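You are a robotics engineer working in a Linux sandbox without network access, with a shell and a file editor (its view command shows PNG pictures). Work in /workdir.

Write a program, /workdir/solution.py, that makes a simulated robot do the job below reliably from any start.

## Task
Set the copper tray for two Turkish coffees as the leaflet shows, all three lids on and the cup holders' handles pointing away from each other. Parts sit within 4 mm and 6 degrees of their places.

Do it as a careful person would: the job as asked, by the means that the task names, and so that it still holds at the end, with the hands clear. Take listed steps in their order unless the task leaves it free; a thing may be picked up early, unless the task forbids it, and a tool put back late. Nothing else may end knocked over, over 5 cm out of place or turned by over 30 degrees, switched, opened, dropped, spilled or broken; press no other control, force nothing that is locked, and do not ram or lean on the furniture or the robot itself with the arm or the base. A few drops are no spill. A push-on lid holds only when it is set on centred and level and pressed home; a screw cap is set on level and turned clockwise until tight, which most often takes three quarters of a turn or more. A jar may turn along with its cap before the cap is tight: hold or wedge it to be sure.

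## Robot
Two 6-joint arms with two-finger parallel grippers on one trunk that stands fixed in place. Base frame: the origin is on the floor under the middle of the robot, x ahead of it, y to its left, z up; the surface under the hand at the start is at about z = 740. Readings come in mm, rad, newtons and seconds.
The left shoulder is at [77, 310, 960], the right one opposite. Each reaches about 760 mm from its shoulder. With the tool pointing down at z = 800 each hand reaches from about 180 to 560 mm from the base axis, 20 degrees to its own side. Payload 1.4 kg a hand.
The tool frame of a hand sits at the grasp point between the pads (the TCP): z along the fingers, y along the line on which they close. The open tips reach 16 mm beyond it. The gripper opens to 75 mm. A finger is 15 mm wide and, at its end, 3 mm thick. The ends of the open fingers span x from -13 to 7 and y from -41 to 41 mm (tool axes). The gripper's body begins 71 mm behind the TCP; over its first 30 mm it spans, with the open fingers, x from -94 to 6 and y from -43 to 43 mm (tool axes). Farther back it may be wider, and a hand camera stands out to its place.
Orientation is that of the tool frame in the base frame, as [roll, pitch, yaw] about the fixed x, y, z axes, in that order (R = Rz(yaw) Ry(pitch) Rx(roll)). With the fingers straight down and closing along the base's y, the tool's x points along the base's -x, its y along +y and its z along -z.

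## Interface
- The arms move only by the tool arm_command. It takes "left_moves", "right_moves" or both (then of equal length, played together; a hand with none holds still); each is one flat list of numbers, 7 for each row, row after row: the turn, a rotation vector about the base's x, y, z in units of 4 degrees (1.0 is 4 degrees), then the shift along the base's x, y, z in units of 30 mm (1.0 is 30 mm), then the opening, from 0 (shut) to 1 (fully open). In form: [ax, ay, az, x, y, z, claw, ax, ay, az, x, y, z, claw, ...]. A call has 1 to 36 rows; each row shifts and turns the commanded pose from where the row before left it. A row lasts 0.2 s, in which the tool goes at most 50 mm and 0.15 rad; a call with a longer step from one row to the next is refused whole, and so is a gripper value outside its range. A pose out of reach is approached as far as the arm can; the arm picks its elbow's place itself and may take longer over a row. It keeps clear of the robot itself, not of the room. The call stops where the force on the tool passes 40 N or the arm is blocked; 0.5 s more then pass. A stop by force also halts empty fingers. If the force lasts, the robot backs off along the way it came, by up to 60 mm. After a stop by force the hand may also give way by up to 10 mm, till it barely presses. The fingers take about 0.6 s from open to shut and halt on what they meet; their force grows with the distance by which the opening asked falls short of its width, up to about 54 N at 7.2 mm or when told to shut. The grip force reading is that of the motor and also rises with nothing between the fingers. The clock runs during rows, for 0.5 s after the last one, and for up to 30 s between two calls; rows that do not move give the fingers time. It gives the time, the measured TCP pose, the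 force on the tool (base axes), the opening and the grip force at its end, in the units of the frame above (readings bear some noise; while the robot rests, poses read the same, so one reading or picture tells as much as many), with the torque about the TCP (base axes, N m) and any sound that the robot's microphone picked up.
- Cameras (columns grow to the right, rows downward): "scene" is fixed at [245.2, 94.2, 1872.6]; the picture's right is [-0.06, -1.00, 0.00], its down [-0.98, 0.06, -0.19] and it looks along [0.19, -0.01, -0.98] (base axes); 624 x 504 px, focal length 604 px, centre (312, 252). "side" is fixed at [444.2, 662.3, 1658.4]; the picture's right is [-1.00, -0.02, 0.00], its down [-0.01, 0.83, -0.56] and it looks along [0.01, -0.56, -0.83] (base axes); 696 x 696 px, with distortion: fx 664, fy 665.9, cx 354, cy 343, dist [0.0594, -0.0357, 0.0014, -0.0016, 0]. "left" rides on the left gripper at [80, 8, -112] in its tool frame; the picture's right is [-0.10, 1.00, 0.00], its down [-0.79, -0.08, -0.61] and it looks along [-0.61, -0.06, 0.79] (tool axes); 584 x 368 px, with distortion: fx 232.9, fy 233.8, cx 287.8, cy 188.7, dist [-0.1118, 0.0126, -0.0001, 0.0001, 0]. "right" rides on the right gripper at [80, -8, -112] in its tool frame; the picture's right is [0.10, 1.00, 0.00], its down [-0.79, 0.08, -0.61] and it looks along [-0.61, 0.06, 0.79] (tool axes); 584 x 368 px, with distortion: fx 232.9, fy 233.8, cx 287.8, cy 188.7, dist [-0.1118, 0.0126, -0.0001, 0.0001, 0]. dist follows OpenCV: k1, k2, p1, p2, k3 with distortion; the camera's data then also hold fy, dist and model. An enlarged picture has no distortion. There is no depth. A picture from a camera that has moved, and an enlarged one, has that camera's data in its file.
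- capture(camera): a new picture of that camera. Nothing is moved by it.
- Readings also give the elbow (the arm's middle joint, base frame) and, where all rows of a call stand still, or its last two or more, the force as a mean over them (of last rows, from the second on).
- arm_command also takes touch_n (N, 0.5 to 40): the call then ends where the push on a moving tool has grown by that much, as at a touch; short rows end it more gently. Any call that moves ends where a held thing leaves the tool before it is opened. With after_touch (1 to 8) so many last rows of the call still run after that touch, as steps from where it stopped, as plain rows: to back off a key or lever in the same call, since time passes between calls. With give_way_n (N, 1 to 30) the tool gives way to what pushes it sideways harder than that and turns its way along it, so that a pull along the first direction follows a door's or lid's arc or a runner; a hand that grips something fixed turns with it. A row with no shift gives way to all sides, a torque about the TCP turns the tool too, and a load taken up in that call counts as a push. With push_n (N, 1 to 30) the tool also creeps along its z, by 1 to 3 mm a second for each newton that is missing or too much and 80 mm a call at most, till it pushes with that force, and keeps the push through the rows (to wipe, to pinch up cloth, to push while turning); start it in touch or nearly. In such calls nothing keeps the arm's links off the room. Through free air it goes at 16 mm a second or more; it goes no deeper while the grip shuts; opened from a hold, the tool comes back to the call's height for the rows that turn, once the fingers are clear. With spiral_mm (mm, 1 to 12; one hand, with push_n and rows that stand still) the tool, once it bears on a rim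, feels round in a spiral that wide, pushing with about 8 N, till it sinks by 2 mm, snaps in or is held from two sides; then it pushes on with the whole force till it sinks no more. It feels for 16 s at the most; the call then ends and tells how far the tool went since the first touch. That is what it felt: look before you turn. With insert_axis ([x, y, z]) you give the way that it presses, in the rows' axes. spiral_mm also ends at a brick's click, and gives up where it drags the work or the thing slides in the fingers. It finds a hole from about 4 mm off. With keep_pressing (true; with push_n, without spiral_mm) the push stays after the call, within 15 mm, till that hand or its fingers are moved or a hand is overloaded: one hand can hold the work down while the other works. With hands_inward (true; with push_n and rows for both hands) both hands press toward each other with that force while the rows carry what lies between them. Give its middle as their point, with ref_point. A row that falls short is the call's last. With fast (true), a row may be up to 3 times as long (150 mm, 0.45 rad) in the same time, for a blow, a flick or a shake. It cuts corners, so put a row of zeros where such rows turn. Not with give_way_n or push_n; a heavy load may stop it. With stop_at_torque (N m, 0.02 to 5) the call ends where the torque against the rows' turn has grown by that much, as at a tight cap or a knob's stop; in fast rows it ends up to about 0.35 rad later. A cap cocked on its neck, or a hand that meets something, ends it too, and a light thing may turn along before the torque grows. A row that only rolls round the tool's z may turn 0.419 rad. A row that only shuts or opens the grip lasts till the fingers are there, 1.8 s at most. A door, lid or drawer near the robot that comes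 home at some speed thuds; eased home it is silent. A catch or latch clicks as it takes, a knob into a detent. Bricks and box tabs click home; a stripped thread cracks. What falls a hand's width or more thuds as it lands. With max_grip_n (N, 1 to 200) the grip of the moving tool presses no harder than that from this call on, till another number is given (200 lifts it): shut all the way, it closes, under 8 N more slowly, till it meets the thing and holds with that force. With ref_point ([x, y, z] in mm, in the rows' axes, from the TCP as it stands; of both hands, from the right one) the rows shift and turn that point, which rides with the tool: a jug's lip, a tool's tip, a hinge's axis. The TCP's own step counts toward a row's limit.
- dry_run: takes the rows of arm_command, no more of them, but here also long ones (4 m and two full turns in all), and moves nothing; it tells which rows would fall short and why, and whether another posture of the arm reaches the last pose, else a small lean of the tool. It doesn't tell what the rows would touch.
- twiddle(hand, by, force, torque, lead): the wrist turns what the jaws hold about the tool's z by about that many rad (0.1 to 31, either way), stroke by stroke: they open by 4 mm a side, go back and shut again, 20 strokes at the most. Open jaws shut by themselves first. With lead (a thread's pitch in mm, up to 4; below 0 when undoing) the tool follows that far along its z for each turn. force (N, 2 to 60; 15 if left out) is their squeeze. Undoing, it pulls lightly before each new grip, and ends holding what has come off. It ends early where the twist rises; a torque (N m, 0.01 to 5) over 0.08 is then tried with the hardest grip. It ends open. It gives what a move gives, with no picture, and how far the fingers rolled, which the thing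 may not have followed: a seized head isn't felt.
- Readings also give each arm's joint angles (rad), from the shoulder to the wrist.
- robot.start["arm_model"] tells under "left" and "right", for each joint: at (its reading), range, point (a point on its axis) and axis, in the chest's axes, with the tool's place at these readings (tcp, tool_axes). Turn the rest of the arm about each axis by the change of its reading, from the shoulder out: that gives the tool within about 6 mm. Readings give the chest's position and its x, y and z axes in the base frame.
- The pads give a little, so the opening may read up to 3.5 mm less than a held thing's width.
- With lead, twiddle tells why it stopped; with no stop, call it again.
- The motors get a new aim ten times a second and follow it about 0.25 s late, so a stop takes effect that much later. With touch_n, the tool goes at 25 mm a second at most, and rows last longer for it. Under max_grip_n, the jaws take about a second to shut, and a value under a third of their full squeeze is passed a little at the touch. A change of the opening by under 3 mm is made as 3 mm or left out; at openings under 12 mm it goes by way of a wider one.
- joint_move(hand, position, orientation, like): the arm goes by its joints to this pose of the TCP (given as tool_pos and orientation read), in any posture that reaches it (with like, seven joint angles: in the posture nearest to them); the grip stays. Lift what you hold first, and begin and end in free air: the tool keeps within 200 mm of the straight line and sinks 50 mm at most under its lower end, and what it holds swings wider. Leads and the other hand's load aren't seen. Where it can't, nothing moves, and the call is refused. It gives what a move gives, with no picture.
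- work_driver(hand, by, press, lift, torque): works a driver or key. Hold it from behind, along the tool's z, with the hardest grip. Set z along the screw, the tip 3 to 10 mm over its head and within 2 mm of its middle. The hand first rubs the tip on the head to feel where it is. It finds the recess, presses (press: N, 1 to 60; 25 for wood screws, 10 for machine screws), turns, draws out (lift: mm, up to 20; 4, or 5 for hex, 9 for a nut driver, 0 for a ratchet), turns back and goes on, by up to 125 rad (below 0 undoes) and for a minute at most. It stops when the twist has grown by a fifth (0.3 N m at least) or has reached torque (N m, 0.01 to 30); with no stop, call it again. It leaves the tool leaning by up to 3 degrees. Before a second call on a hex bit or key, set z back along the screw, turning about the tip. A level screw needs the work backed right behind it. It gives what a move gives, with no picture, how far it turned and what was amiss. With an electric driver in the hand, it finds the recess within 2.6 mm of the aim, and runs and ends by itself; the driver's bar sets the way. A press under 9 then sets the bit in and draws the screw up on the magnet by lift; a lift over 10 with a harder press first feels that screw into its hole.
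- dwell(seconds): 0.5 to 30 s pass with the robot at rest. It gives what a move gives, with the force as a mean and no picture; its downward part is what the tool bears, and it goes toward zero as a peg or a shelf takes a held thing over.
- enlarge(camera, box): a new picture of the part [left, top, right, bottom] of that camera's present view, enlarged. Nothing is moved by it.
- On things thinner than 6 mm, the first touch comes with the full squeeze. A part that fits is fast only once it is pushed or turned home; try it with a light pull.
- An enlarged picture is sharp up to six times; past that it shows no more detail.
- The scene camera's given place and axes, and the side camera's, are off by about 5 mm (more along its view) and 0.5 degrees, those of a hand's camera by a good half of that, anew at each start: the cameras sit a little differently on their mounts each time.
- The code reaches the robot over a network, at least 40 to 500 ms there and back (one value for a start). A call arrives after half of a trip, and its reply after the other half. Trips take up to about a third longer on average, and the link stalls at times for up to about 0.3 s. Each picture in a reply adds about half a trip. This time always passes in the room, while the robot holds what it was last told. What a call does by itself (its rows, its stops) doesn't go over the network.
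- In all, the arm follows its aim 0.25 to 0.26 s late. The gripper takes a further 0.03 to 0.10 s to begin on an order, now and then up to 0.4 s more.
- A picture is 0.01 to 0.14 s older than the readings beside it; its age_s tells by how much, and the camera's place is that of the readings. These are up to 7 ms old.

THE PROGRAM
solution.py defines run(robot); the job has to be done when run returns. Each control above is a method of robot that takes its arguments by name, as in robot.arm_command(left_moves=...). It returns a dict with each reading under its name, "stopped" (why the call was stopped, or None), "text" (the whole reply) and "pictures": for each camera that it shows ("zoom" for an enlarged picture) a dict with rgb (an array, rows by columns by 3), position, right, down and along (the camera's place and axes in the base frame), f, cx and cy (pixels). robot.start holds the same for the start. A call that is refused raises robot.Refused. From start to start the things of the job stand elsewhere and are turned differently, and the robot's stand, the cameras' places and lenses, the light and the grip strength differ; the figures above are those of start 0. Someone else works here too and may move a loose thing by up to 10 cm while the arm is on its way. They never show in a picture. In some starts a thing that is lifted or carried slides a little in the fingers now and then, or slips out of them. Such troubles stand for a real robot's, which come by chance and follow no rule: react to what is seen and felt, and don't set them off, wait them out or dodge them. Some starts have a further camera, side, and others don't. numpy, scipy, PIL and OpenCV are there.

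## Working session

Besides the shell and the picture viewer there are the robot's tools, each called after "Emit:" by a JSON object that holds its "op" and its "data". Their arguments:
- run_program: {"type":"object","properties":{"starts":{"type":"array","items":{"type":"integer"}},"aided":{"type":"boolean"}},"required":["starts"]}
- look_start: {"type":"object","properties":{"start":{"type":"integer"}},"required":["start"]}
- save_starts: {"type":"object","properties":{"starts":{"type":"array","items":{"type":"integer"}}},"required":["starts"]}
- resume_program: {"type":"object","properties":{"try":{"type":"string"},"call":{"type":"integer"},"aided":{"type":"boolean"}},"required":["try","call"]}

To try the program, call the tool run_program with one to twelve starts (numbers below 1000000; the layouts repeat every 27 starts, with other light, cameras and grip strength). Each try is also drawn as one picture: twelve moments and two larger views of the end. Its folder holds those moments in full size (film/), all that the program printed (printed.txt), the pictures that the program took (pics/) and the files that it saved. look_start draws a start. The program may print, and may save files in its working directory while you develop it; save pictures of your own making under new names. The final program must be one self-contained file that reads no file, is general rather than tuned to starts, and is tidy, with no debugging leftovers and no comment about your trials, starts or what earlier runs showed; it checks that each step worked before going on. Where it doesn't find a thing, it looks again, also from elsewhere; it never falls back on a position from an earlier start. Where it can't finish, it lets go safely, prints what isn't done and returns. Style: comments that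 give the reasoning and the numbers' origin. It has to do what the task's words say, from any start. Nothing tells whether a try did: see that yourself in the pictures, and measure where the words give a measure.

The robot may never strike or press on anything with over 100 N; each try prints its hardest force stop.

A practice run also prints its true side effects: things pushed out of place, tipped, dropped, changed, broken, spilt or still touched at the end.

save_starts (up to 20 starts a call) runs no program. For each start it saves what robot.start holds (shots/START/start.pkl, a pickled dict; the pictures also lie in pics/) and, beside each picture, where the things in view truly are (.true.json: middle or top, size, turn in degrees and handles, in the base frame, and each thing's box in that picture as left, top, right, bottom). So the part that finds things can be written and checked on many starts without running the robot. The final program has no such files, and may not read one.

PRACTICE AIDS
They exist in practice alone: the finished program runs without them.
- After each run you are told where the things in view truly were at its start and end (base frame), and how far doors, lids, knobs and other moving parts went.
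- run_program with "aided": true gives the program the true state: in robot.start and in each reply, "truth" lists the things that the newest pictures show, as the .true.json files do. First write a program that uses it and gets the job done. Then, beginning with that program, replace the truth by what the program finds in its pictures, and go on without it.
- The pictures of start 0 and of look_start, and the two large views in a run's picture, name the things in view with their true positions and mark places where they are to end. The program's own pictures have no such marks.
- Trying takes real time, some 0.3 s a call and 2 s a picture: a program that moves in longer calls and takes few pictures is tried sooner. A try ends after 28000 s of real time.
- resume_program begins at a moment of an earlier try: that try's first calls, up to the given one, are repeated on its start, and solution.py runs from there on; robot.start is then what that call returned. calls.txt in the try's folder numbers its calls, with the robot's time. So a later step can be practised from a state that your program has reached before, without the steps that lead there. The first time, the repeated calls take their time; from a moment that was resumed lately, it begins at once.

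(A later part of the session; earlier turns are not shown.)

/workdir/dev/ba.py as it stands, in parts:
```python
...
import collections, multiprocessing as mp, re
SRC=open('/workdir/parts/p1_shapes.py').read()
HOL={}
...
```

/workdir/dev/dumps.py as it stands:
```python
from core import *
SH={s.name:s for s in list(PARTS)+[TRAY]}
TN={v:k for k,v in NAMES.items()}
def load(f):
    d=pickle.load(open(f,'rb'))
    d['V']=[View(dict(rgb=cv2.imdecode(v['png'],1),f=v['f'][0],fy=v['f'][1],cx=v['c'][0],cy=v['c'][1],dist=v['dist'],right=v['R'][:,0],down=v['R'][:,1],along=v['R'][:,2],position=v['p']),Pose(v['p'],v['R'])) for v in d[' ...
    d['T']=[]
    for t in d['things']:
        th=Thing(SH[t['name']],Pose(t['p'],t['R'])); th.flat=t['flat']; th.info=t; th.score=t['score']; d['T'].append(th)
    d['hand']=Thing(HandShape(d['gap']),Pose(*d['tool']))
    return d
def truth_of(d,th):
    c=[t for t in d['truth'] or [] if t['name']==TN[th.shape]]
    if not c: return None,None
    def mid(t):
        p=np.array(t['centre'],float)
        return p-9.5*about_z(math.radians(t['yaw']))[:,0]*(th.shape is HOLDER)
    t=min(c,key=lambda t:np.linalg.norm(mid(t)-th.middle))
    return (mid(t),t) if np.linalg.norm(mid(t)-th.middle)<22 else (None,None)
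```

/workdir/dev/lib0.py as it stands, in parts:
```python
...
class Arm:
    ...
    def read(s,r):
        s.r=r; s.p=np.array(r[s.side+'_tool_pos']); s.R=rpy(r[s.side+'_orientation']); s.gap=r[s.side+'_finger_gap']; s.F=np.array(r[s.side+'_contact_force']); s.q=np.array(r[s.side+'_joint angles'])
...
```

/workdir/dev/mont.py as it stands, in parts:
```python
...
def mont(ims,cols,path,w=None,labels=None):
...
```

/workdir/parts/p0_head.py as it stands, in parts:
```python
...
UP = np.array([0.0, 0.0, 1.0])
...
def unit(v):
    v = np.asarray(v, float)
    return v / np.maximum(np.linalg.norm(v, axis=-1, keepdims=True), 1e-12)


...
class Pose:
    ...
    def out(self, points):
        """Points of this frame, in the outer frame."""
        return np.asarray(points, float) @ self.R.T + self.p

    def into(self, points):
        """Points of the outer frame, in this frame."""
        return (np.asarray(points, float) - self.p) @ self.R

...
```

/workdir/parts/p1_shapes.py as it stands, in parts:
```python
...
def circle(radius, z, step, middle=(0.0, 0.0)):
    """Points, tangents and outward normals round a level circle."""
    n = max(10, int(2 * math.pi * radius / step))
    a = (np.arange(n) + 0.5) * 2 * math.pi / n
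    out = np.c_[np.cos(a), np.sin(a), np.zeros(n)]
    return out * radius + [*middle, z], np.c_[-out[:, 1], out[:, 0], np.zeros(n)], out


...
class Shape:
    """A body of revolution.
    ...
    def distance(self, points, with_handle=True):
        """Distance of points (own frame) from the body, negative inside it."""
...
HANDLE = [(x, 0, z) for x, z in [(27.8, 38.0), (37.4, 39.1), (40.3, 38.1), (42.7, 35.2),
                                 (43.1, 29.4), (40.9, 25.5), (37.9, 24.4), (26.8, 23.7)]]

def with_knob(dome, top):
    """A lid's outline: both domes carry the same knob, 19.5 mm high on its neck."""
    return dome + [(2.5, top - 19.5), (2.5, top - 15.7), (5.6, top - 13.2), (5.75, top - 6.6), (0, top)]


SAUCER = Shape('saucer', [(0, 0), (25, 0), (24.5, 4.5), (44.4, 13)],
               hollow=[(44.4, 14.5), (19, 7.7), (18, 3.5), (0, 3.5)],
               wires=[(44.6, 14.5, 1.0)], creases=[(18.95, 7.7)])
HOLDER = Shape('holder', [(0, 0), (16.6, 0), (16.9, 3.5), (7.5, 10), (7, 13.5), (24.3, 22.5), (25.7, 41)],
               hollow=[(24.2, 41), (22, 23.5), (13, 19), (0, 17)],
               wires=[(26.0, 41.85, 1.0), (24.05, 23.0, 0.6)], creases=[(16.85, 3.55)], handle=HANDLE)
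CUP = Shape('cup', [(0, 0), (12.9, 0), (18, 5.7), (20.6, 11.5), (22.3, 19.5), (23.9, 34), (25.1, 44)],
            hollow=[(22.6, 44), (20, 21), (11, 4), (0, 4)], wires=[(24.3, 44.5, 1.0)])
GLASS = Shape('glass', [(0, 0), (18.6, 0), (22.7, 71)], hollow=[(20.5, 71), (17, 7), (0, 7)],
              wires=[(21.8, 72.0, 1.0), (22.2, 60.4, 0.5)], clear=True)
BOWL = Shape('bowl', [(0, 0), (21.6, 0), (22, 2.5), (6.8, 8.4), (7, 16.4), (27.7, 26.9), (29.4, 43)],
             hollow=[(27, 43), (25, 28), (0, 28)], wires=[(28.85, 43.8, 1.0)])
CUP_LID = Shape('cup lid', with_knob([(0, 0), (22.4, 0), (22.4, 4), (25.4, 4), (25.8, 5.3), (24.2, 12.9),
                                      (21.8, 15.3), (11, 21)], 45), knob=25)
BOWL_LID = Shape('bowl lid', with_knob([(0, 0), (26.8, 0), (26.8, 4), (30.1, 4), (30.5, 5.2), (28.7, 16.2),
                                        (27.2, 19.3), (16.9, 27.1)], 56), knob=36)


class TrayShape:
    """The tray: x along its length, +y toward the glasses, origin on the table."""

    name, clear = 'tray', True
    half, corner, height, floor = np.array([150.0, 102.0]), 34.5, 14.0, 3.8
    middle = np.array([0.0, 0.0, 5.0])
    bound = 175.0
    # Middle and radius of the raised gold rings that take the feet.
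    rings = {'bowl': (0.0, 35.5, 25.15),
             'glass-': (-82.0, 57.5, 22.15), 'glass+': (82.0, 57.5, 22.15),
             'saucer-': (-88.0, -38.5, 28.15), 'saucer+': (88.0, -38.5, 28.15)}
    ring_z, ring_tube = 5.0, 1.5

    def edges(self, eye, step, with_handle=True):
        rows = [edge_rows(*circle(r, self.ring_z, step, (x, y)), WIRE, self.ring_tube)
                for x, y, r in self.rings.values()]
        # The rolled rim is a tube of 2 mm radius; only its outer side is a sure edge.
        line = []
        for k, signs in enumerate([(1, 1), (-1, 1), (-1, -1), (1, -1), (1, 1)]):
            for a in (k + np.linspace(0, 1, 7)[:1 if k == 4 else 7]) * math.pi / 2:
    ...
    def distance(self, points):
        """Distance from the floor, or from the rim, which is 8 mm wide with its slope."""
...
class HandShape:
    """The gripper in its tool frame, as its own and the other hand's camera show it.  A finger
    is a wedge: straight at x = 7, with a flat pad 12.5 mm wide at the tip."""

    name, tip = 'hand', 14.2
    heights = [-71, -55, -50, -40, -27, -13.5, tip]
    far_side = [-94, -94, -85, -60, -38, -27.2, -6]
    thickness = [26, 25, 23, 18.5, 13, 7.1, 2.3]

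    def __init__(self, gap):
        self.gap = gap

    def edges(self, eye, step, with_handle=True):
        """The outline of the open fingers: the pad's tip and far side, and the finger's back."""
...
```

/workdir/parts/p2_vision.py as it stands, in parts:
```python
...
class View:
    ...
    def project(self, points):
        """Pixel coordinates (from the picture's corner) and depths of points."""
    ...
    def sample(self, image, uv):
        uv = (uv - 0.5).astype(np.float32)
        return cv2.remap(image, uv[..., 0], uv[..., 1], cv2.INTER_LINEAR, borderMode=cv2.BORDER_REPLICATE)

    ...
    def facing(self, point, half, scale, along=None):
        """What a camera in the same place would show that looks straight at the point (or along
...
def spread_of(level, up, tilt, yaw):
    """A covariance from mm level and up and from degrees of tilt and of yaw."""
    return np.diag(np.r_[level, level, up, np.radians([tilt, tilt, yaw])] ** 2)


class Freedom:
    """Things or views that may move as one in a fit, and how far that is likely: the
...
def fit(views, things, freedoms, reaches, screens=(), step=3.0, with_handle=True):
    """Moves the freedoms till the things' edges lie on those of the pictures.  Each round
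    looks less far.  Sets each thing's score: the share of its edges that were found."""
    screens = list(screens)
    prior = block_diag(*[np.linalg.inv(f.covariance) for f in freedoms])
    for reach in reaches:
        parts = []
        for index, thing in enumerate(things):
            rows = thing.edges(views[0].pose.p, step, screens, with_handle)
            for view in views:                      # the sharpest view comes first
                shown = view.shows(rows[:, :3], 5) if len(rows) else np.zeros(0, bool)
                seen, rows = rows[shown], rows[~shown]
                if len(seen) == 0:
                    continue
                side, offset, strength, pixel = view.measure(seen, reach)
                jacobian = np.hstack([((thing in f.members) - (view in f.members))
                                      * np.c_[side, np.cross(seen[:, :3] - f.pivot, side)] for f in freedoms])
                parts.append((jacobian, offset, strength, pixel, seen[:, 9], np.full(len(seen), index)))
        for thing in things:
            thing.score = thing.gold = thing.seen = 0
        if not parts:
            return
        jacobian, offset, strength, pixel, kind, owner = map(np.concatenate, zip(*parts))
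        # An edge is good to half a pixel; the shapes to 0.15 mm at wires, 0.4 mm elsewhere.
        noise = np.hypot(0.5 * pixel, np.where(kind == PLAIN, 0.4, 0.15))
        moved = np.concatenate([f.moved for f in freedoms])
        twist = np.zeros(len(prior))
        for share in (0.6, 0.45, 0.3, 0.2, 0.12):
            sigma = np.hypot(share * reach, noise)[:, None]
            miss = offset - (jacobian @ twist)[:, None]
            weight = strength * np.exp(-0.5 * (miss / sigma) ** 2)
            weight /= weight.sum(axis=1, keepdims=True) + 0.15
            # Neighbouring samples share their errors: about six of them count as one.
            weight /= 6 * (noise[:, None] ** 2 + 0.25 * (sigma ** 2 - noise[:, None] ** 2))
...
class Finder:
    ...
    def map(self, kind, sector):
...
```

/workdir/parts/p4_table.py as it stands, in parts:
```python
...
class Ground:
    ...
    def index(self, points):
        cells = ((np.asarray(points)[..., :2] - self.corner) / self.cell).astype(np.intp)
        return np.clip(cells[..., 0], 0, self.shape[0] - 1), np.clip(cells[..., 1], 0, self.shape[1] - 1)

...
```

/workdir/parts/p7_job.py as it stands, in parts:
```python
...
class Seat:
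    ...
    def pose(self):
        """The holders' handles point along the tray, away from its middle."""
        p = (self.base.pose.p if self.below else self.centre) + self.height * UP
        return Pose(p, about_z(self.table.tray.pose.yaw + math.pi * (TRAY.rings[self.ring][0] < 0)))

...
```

View /workdir/pics/a.png

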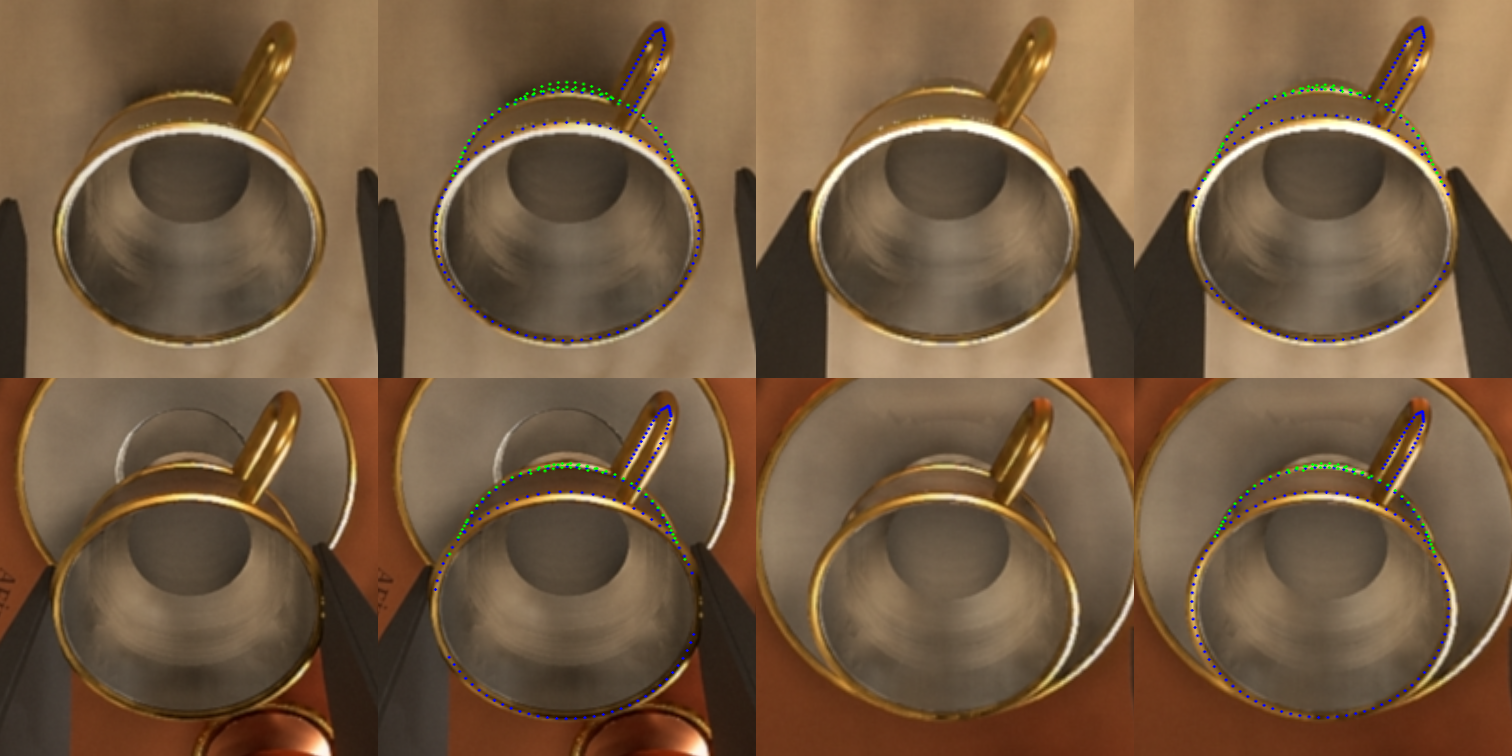

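```bash
cd /workdir/dev; cat > t17.py <<'E'
from dumps import *
import collections
rs=np.arange(4,30,.25); zs=np.arange(0,46,.25); M=collections.defaultdict(lambda:np.zeros((2,len(zs),len(rs)))); cnt=collections.Counter(); ex=collections.defaultdict(list)
for f in sorted(glob.glob('/workdir/runs/026_start*/dump/*.pkl')):
    d=pickle.load(open(f,'rb'))
    if not any(t['target'] and t['name'] in('holder','cup','bowl') and t['flat'] for t in d['things']): continue
    d=load(f); v=d['V'][0]
    for th in d['T']:
        if th.shape in(HOLDER,CUP,BOWL) and th.info['target'] and th.flat and th.score>.55 and not th.info['rider'] and cnt[th.shape.name]<60:
            cnt[th.shape.name]+=1; eye=th.pose.into(v.pose.p); rr,rz,_=th.shape.wires[0]; ex[th.shape.name].append((unit(eye-th.shape.middle)[2],v.facing(th.middle,36,3.4).rgb))
            a=np.linspace(0,2*np.pi,48,endpoint=False); Z,R,A=np.meshgrid(zs,rs,a,indexing='ij'); out=np.stack([np.cos(A),np.sin(A),0*A],-1); P=out*R[...,None]+UP*Z[...,None]
            ray=eye-P; top=P+ray*((rz-Z)/ray[...,2])[...,None]; ok=(np.hypot(top[...,0],top[...,1])<rr-3)&(Z<rz)
            def S(P): return v.sample(v.data,v.project(th.pose.out(P.reshape(-1,3)))[0].reshape(-1,48*len(rs),2))[...,:3].reshape(*Z.shape,3)
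            side=unit(np.cross(np.cross(UP,out),ray)); g=np.linalg.norm(S(P+.4*side)-S(P-.4*side),axis=-1); g=g*g/(g*g+.08**2)
            M[th.shape.name]+=np.array([(g*ok).sum(-1),ok.sum(-1)])
ims=[]
for n,m in M.items():
    s=m[0]/(m[1]+100); t=s-cv2.GaussianBlur(s,(0,0),6)
    for k in range(3):
        j,i=np.unravel_index(t.argmax(),t.shape); print(n,cnt[n],'r',rs[i],'z',zs[j],s[j,i].round(2)); cv2.circle(t,(int(i),int(j)),12,-1,-1)
    e=sorted(ex[n],key=lambda e:e[0])
    ims+=[cv2.resize(cv2.cvtColor(np.uint8(255*s[::-1]/s.max()),cv2.COLOR_GRAY2RGB),(244,244))]+[e[int(q*(len(e)-1))][1] for q in(0,.4,.7,1)]
mont(ims,5,'/workdir/pics/a.png')
E
python t17.py
```

```text
bowl 16 r 25.75 z 43.75 0.47
bowl 16 r 4.0 z 35.0 0.73
bowl 16 r 9.25 z 43.75 0.52
holder 24 r 14.0 z 13.75 0.68
holder 24 r 14.5 z 10.75 0.45
holder 24 r 22.75 z 41.75 0.22
cup 32 r 21.25 z 44.25 0.31
cup 32 r 14.75 z 3.25 0.41
cup 32 r 14.5 z 6.25 0.31
```

View /workdir/pics/a.png

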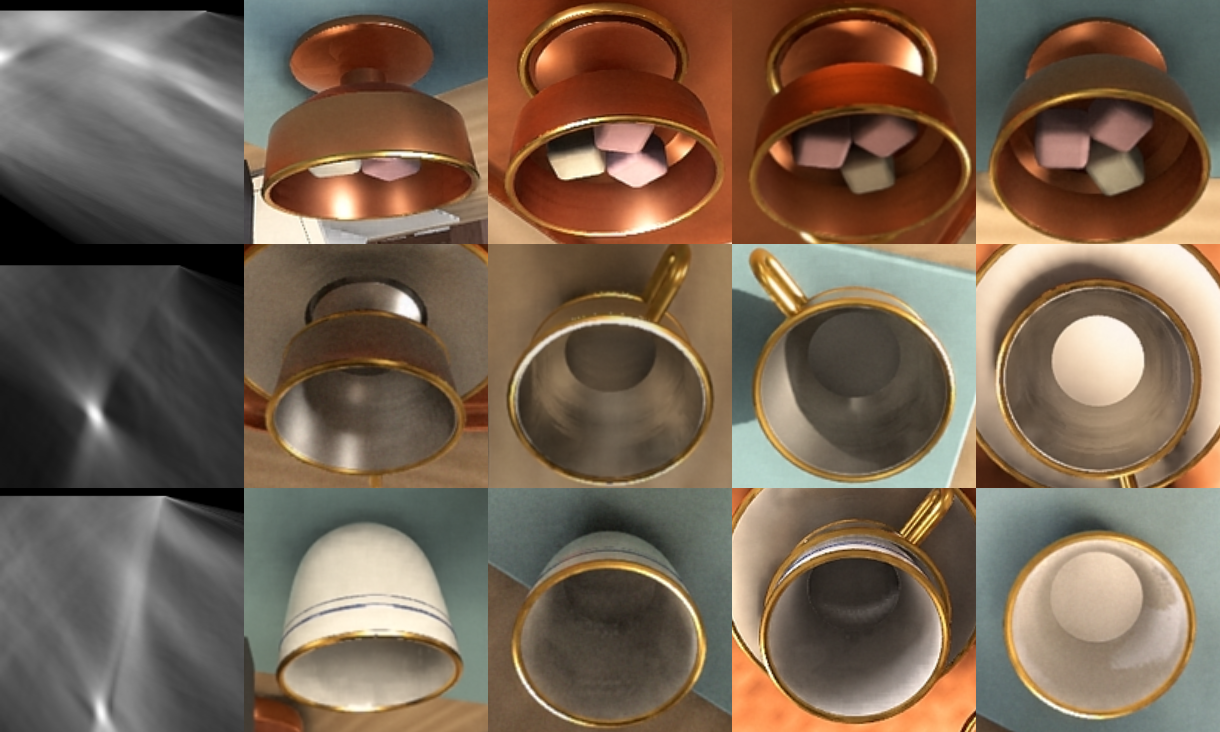

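```bash
cd /workdir; python - <<'E'
s=open('parts/p1_shapes.py').read()
a=s.index("def with_knob"); b=s.index("class TrayShape")
s=s[:a]+'''def with_knob(dome, top):
    """A lid's outline: both domes carry the same knob, 19 mm high on its neck."""
    return dome + [(2.6, top - 19.2), (2.5, top - 15.9), (5.55, top - 12.9), (5.8, top - 6.6), (0, top)]


SAUCER = Shape('saucer', [(0, 0), (25, 0), (24.6, 4.3), (44.3, 13.2)],
               hollow=[(44.4, 14.5), (19, 7.7), (18, 3.8), (0, 3.8)],
               wires=[(44.8, 14.7, 1.0)], creases=[(18.9, 7.7)])
HOLDER = Shape('holder', [(0, 0), (16.6, 0), (16.7, 3.5), (7.5, 9), (16, 11.5), (23.8, 22.5), (25.9, 41)],
               hollow=[(22.9, 41.5), (20.5, 23), (14, 13.8), (0, 13.8)],
               wires=[(26.05, 42.1, 1.0), (24.1, 23.2, 0.7)], creases=[(16.75, 3.65), (14.0, 13.8)], handle=HANDLE)
CUP = Shape('cup', [(0, 0), (12.6, 0), (18, 5.6), (20.5, 11.5), (22.2, 19.5), (24.1, 33.9), (25.2, 44)],
            hollow=[(21.4, 44.3), (19.5, 21), (14.8, 6), (14.8, 3.3), (0, 3.3)],
            wires=[(24.3, 44.8, 1.0)], creases=[(14.75, 3.3)])
GLASS = Shape('glass', [(0, 0), (18.7, 0), (22.7, 71)], hollow=[(20.5, 71), (17, 7), (0, 7)],
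              wires=[(21.7, 71.7, 1.0), (22.15, 60.15, 0.5)], clear=True)
BOWL = Shape('bowl', [(0, 0), (21.7, 0), (22.1, 2.7), (7, 8.5), (6.9, 16.5), (27.6, 26.7), (29.6, 43)],
             hollow=[(26, 43), (25, 28), (0, 28)], wires=[(29.4, 43.3, 1.0)])
CUP_LID = Shape('cup lid', with_knob([(0, 0), (21, 0), (21, 5), (25, 5), (25.7, 6.3), (24.1, 13.7),
                                      (22.1, 16.3), (11.5, 21.9)], 45.4), knob=26)
BOWL_LID = Shape('bowl lid', with_knob([(0, 0), (25.7, 0), (25.7, 4.8), (29.5, 4.8), (30.2, 6.1), (28.7, 17.3),
                                        (27, 20.6), (17, 27.3)], 56.5), knob=37)


'''+s[b:]
s=s.replace("""{'bowl': (0.0, 35.5, 25.15),
             'glass-': (-82.0, 57.5, 22.15), 'glass+': (82.0, 57.5, 22.15),
             'saucer-': (-88.0, -38.5, 28.15), 'saucer+': (88.0, -38.5, 28.15)}
    ring_z, ring_tube = 5.0, 1.5""","""{'bowl': (0.0, 35.9, 25.2),
             'glass-': (-82.0, 57.9, 22.15), 'glass+': (82.0, 57.9, 22.15),
             'saucer-': (-88.0, -38.1, 28.15), 'saucer+': (88.0, -38.1, 28.15)}
    ring_z, ring_tube = 4.7, 1.5""").replace("[150.0, 102.0]), 34.5, 14.0,","[149.8, 102.4]), 34.5, 13.7,")
open('parts/p1_shapes.py','w').write(s)
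E
cd dev; time OMP_NUM_THREADS=1 python ba.py 026 3 3 | grep -v focal
```

```text
it 0 251 score 0.6983 max step 0.57
it 1 251 score 0.6992 max step 0.38
it 2 251 score 0.7001 max step 0.37
bowl 
  o [(0.0, -0.0), (21.7, -0.0), (22.1, 2.8), (7.1, 8.6), (6.7, 16.7), (27.5, 26.7), (29.6, 43.0)] 
  w [[29.42, 43.42, 1.0]] c [] h []
bowl lid 
  o [(0.0, -0.0), (25.6, -0.0), (25.7, 4.8), (28.6, 4.0), (30.2, 6.8), (28.5, 17.9), (26.2, 21.9), (17.1, 27.4), (2.7, 37.5), (2.4, 40.5), (5.6, 43.8), (5.8, 49.9), (0.0, 56.6)] 
  w [] c [] h []
glass 
  o [(0.0, -0.0), (18.7, -0.0), (22.6, 71.0)] 
  w [[21.7, 71.77, 1.0], [22.12, 60.24, 0.5]] c [] h []
saucer 
  o [(-0.0, -0.0), (24.9, 0.0), (24.7, 4.3), (44.2, 13.4)] 
  w [[44.82, 14.81, 1.0]] c [[18.87, 7.79]] h []
holder 
  o [(0.0, -0.0), (16.6, 0.0), (16.8, 3.6), (7.5, 9.0), (15.0, 11.9), (24.1, 22.5), (26.1, 41.0)] 
  w [[26.06, 42.25, 1.0], [23.99, 23.34, 0.7]] c [[16.76, 3.85], [13.98, 14.08]] h [[27.8, 0.0, 38.2], [37.3, 0.0, 39.2], [40.2, 0.0, 38.2], [42.7, 0.0, 35.2], [42.8, 0.0, 29.7], [40.5, 0.0, 25.6], [37.9, 0.0, 24.6], [26.8, 0.0, 23.9]]
cup 
  o [(-0.0, 0.0), (12.5, 0.0), (17.9, 5.6), (20.4, 11.5), (22.2, 19.5), (24.1, 33.9), (25.2, 44.0)] 
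  w [[24.31, 44.97, 1.0]] c [[15.26, 2.84]] h []
cup lid 
  o [(-0.0, 0.0), (20.5, 0.0), (21.3, 5.0), (25.1, 5.7), (25.7, 6.7), (24.1, 14.1), (22.1, 16.7), (11.7, 22.2), (2.7, 26.6), (2.4, 29.9), (5.5, 32.9), (5.8, 39.2), (0.0, 45.7)] 
  w [] c [] h []
tray [ 35.9   25.2   81.93  57.88  22.15  87.94 -38.12  28.17   4.79 149.8  102.58  13.74] was [ 35.9   25.2   82.    57.9   22.15  88.   -38.1   28.15   4.7  149.8  102.4   13.7 ]
real	0m36.375s
user	1m8.260s
sys	0m2.835s
```

```bash
cd /workdir; python - <<'E'
def sub(f,a,b,n=1):
    s=open('parts/'+f).read(); assert s.count(a)>=1,(f,a); assert n!=1 or s.count(a)==1,(f,a,s.count(a)); open('parts/'+f,'w').write(s.replace(a,b))
S='p1_shapes.py'
sub(S,"(29.5, 4.8), (30.2, 6.1), (28.7, 17.3),\n                                        (27, 20.6)","(29, 4.8), (30.2, 6.5), (28.6, 17.7),\n                                        (26.5, 21.4)")
sub(S,"(0, 0), (21, 0), (21, 5), (25, 5), (25.7, 6.3), (24.1, 13.7)","(0, 0), (20.7, 0), (21, 5.2), (25, 5.2), (25.7, 6.4), (24.1, 13.8)")
sub(S,"(14.8, 6), (14.8, 3.3), (0, 3.3)]","(15.5, 6), (15.2, 3), (0, 3)]")
sub(S,"creases=[(14.75, 3.3)]","creases=[(15.2, 3.0)]")
sub(S,"(16, 11.5), (23.8, 22.5), (25.9, 41)]","(15.5, 11.5), (23.8, 22.5), (26, 41)]")
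V='p2_vision.py'
sub(V,"""    prior = block_diag(*[np.linalg.inv(f.covariance) for f in freedoms])
""","""    # Glints and shadows make a part look a percent larger or smaller; that must not pass for distance.
    sized = [thing for thing in things if isinstance(thing.shape, Shape)]
    prior = block_diag(*[np.linalg.inv(f.covariance) for f in freedoms], np.eye(len(sized)) / 0.012 ** 2)
""")
sub(V,"""                jacobian = np.hstack([((thing in f.members) - (view in f.members))
                                      * np.c_[side, np.cross(seen[:, :3] - f.pivot, side)] for f in freedoms])
""","""                growth = np.sum(side * (seen[:, :3] - thing.middle), axis=1, keepdims=True)
                jacobian = np.hstack([((thing in f.members) - (view in f.members))
                                      * np.c_[side, np.cross(seen[:, :3] - f.pivot, side)] for f in freedoms]
                                     + [growth * (thing is other) for other in sized])
""")
sub(V,"np.concatenate([f.moved for f in freedoms])","np.concatenate([f.moved for f in freedoms] + [np.zeros(len(sized))])")
sub(S,"""    name, tip = 'hand', 14.2
""","""    name, tip, middle = 'hand', 14.2, np.zeros(3)
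""")
E
cd dev; cat > t18.py <<'E'
from dumps import *
import collections, multiprocessing as mp
def one(f):
    d=pickle.load(open(f,'rb'))
    if not any(t['held'] and t['score']>.4 for t in d['things']): return
    d=load(f); th=[t for t in d['T'] if t.info['held']][0]; p,t=truth_of(d,th)
    if p is None: return
    t0=th.tilt; scr=[d['hand']]+[t for t in d['T'] if t.info['fitted']]
    for k in range(3): fit(d['V'],[th],[Freedom([th],d['hand'].pose.p,spread_of(1.5,1.5,3,3))],[4,3,2,1.5],scr)
    return th.shape.name,f.split('/')[-3][4:],d['side'],t0-t['tilt'],th.tilt-t['tilt'],t['tilt'],th.score
if __name__=='__main__':
    with mp.Pool(2) as pool: R=[r for r in pool.map(one,sorted(glob.glob('/workdir/runs/026_start*/dump/*.pkl')),8) if r]
    S=collections.defaultdict(list)
    for r in R: S[r[0]].append(r[3:]); 
    for k in sorted(S): a=np.array(S[k]); print(k,len(a),'rms tilt err old/new',np.sqrt((a[:,:2]**2).mean(0)),'max',np.abs(a[:,:2]).max(0),'score',a[:,3].mean())
    print([(round(r[3]+r[5],1),round(r[4]+r[5],1),r[5]) for r in R if r[0]=='holder' and r[1]=='start5'])
    print([(round(r[3]+r[5],1),round(r[4]+r[5],1),r[5]) for r in R if r[0]=='cup lid'])
E
OMP_NUM_THREADS=1 python t18.py
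```

```text
bowl 25 rms tilt err old/new [0.67 0.55] max [1.17 1.67] score 0.7693103393280264
bowl lid 32 rms tilt err old/new [1.69 1.16] max [3.41 2.77] score 0.8395229282744364
cup 55 rms tilt err old/new [1.62 1.1 ] max [4.89 4.3 ] score 0.773238687698759
cup lid 53 rms tilt err old/new [1.03 0.57] max [1.92 1.19] score 0.8247276239648594
glass 62 rms tilt err old/new [1.13 1.19] max [4.65 5.7 ] score 0.6495962635308052
holder 155 rms tilt err old/new [1.   0.51] max [4.48 1.42] score 0.7548231017894287
saucer 87 rms tilt err old/new [0.6  0.57] max [1.41 1.36] score 0.7214888077456668
[(3.1, 1.2, 1), (1.5, 2.2, 3), (0.6, 2.9, 4), (0.3, 3.1, 4), (0.5, 3.9, 5), (11.1, 10.4, 9), (0.9, 1.2, 1), (1.0, 0.4, 1), (0.7, 1.1, 1), (0.9, 1.7, 2), (1.0, 1.3, 1), (1.1, 1.1, 1), (0.3, 1.0, 1), (0.4, 1.1, 1), (0.2, 0.8, 1), (0.8, 0.8, 1), (3.0, 3.6, 4), (1.4, 1.7, 1), (1.0, 0.8, 1), (0.3, 0.5, 0), (0.1, 0.3, 0), (3.7, 2.8, 3), (0.5, 0.8, 1), (0.6, 0.2, 0), (0.9, 0.1, 0), (1.0, 1.0, 1), (0.6, 0.6, 1), (0.2, 0.1, 1), (0.4, 0.3, 0), (0.3, 0.3, 0)]
[(0.6, 0.8, 1), (1.3, 1.2, 2), (0.8, 2.0, 2), (0.7, 1.8, 2), (0.6, 1.7, 2), (0.4, 1.2, 2), (1.3, 0.8, 0), (1.1, 1.3, 2), (0.6, 1.5, 2), (0.4, 1.6, 2), (0.4, 1.6, 1), (0.5, 0.9, 0), (1.6, 1.2, 0), (0.8, 1.6, 2), (0.5, 1.5, 2), (0.1, 0.8, 1), (1.3, 1.1, 1), (0.6, 0.6, 0), (0.9, 1.0, 0), (0.4, 0.5, 1), (0.5, 0.5, 1), (0.9, 1.0, 0), (0.2, 0.3, 0), (0.4, 0.3, 1), (0.2, 0.2, 0), (0.2, 0.3, 0), (0.6, 1.0, 0), (1.2, 1.5, 1), (0.8, 0.7, 1), (0.7, 1.0, 1), (0.9, 0.6, 1), (0.8, 0.9, 1), (0.9, 0.8, 1), (0.9, 0.4, 1), (0.6, 1.7, 2), (0.6, 1.3, 2), (0.2, 0.9, 1), (0.2, 1.9, 1), (0.6, 0.9, 1), (0.1, 1.8, 2), (0.6, 0.3, 1), (0.2, 1.3, 2), (0.3, 1.2, 1), (0.2, 1.2, 1), (0.4, 1.2, 1), (0.5, 2.0, 2), (0.3, 1.6, 1), (1.8, 1.0, 0), (0.1, 0.9, 2), (0.6, 1.6, 2),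 (0.9, 1.8, 2), (0.5, 1.6, 2), (0.2, 0.8, 1)]
```

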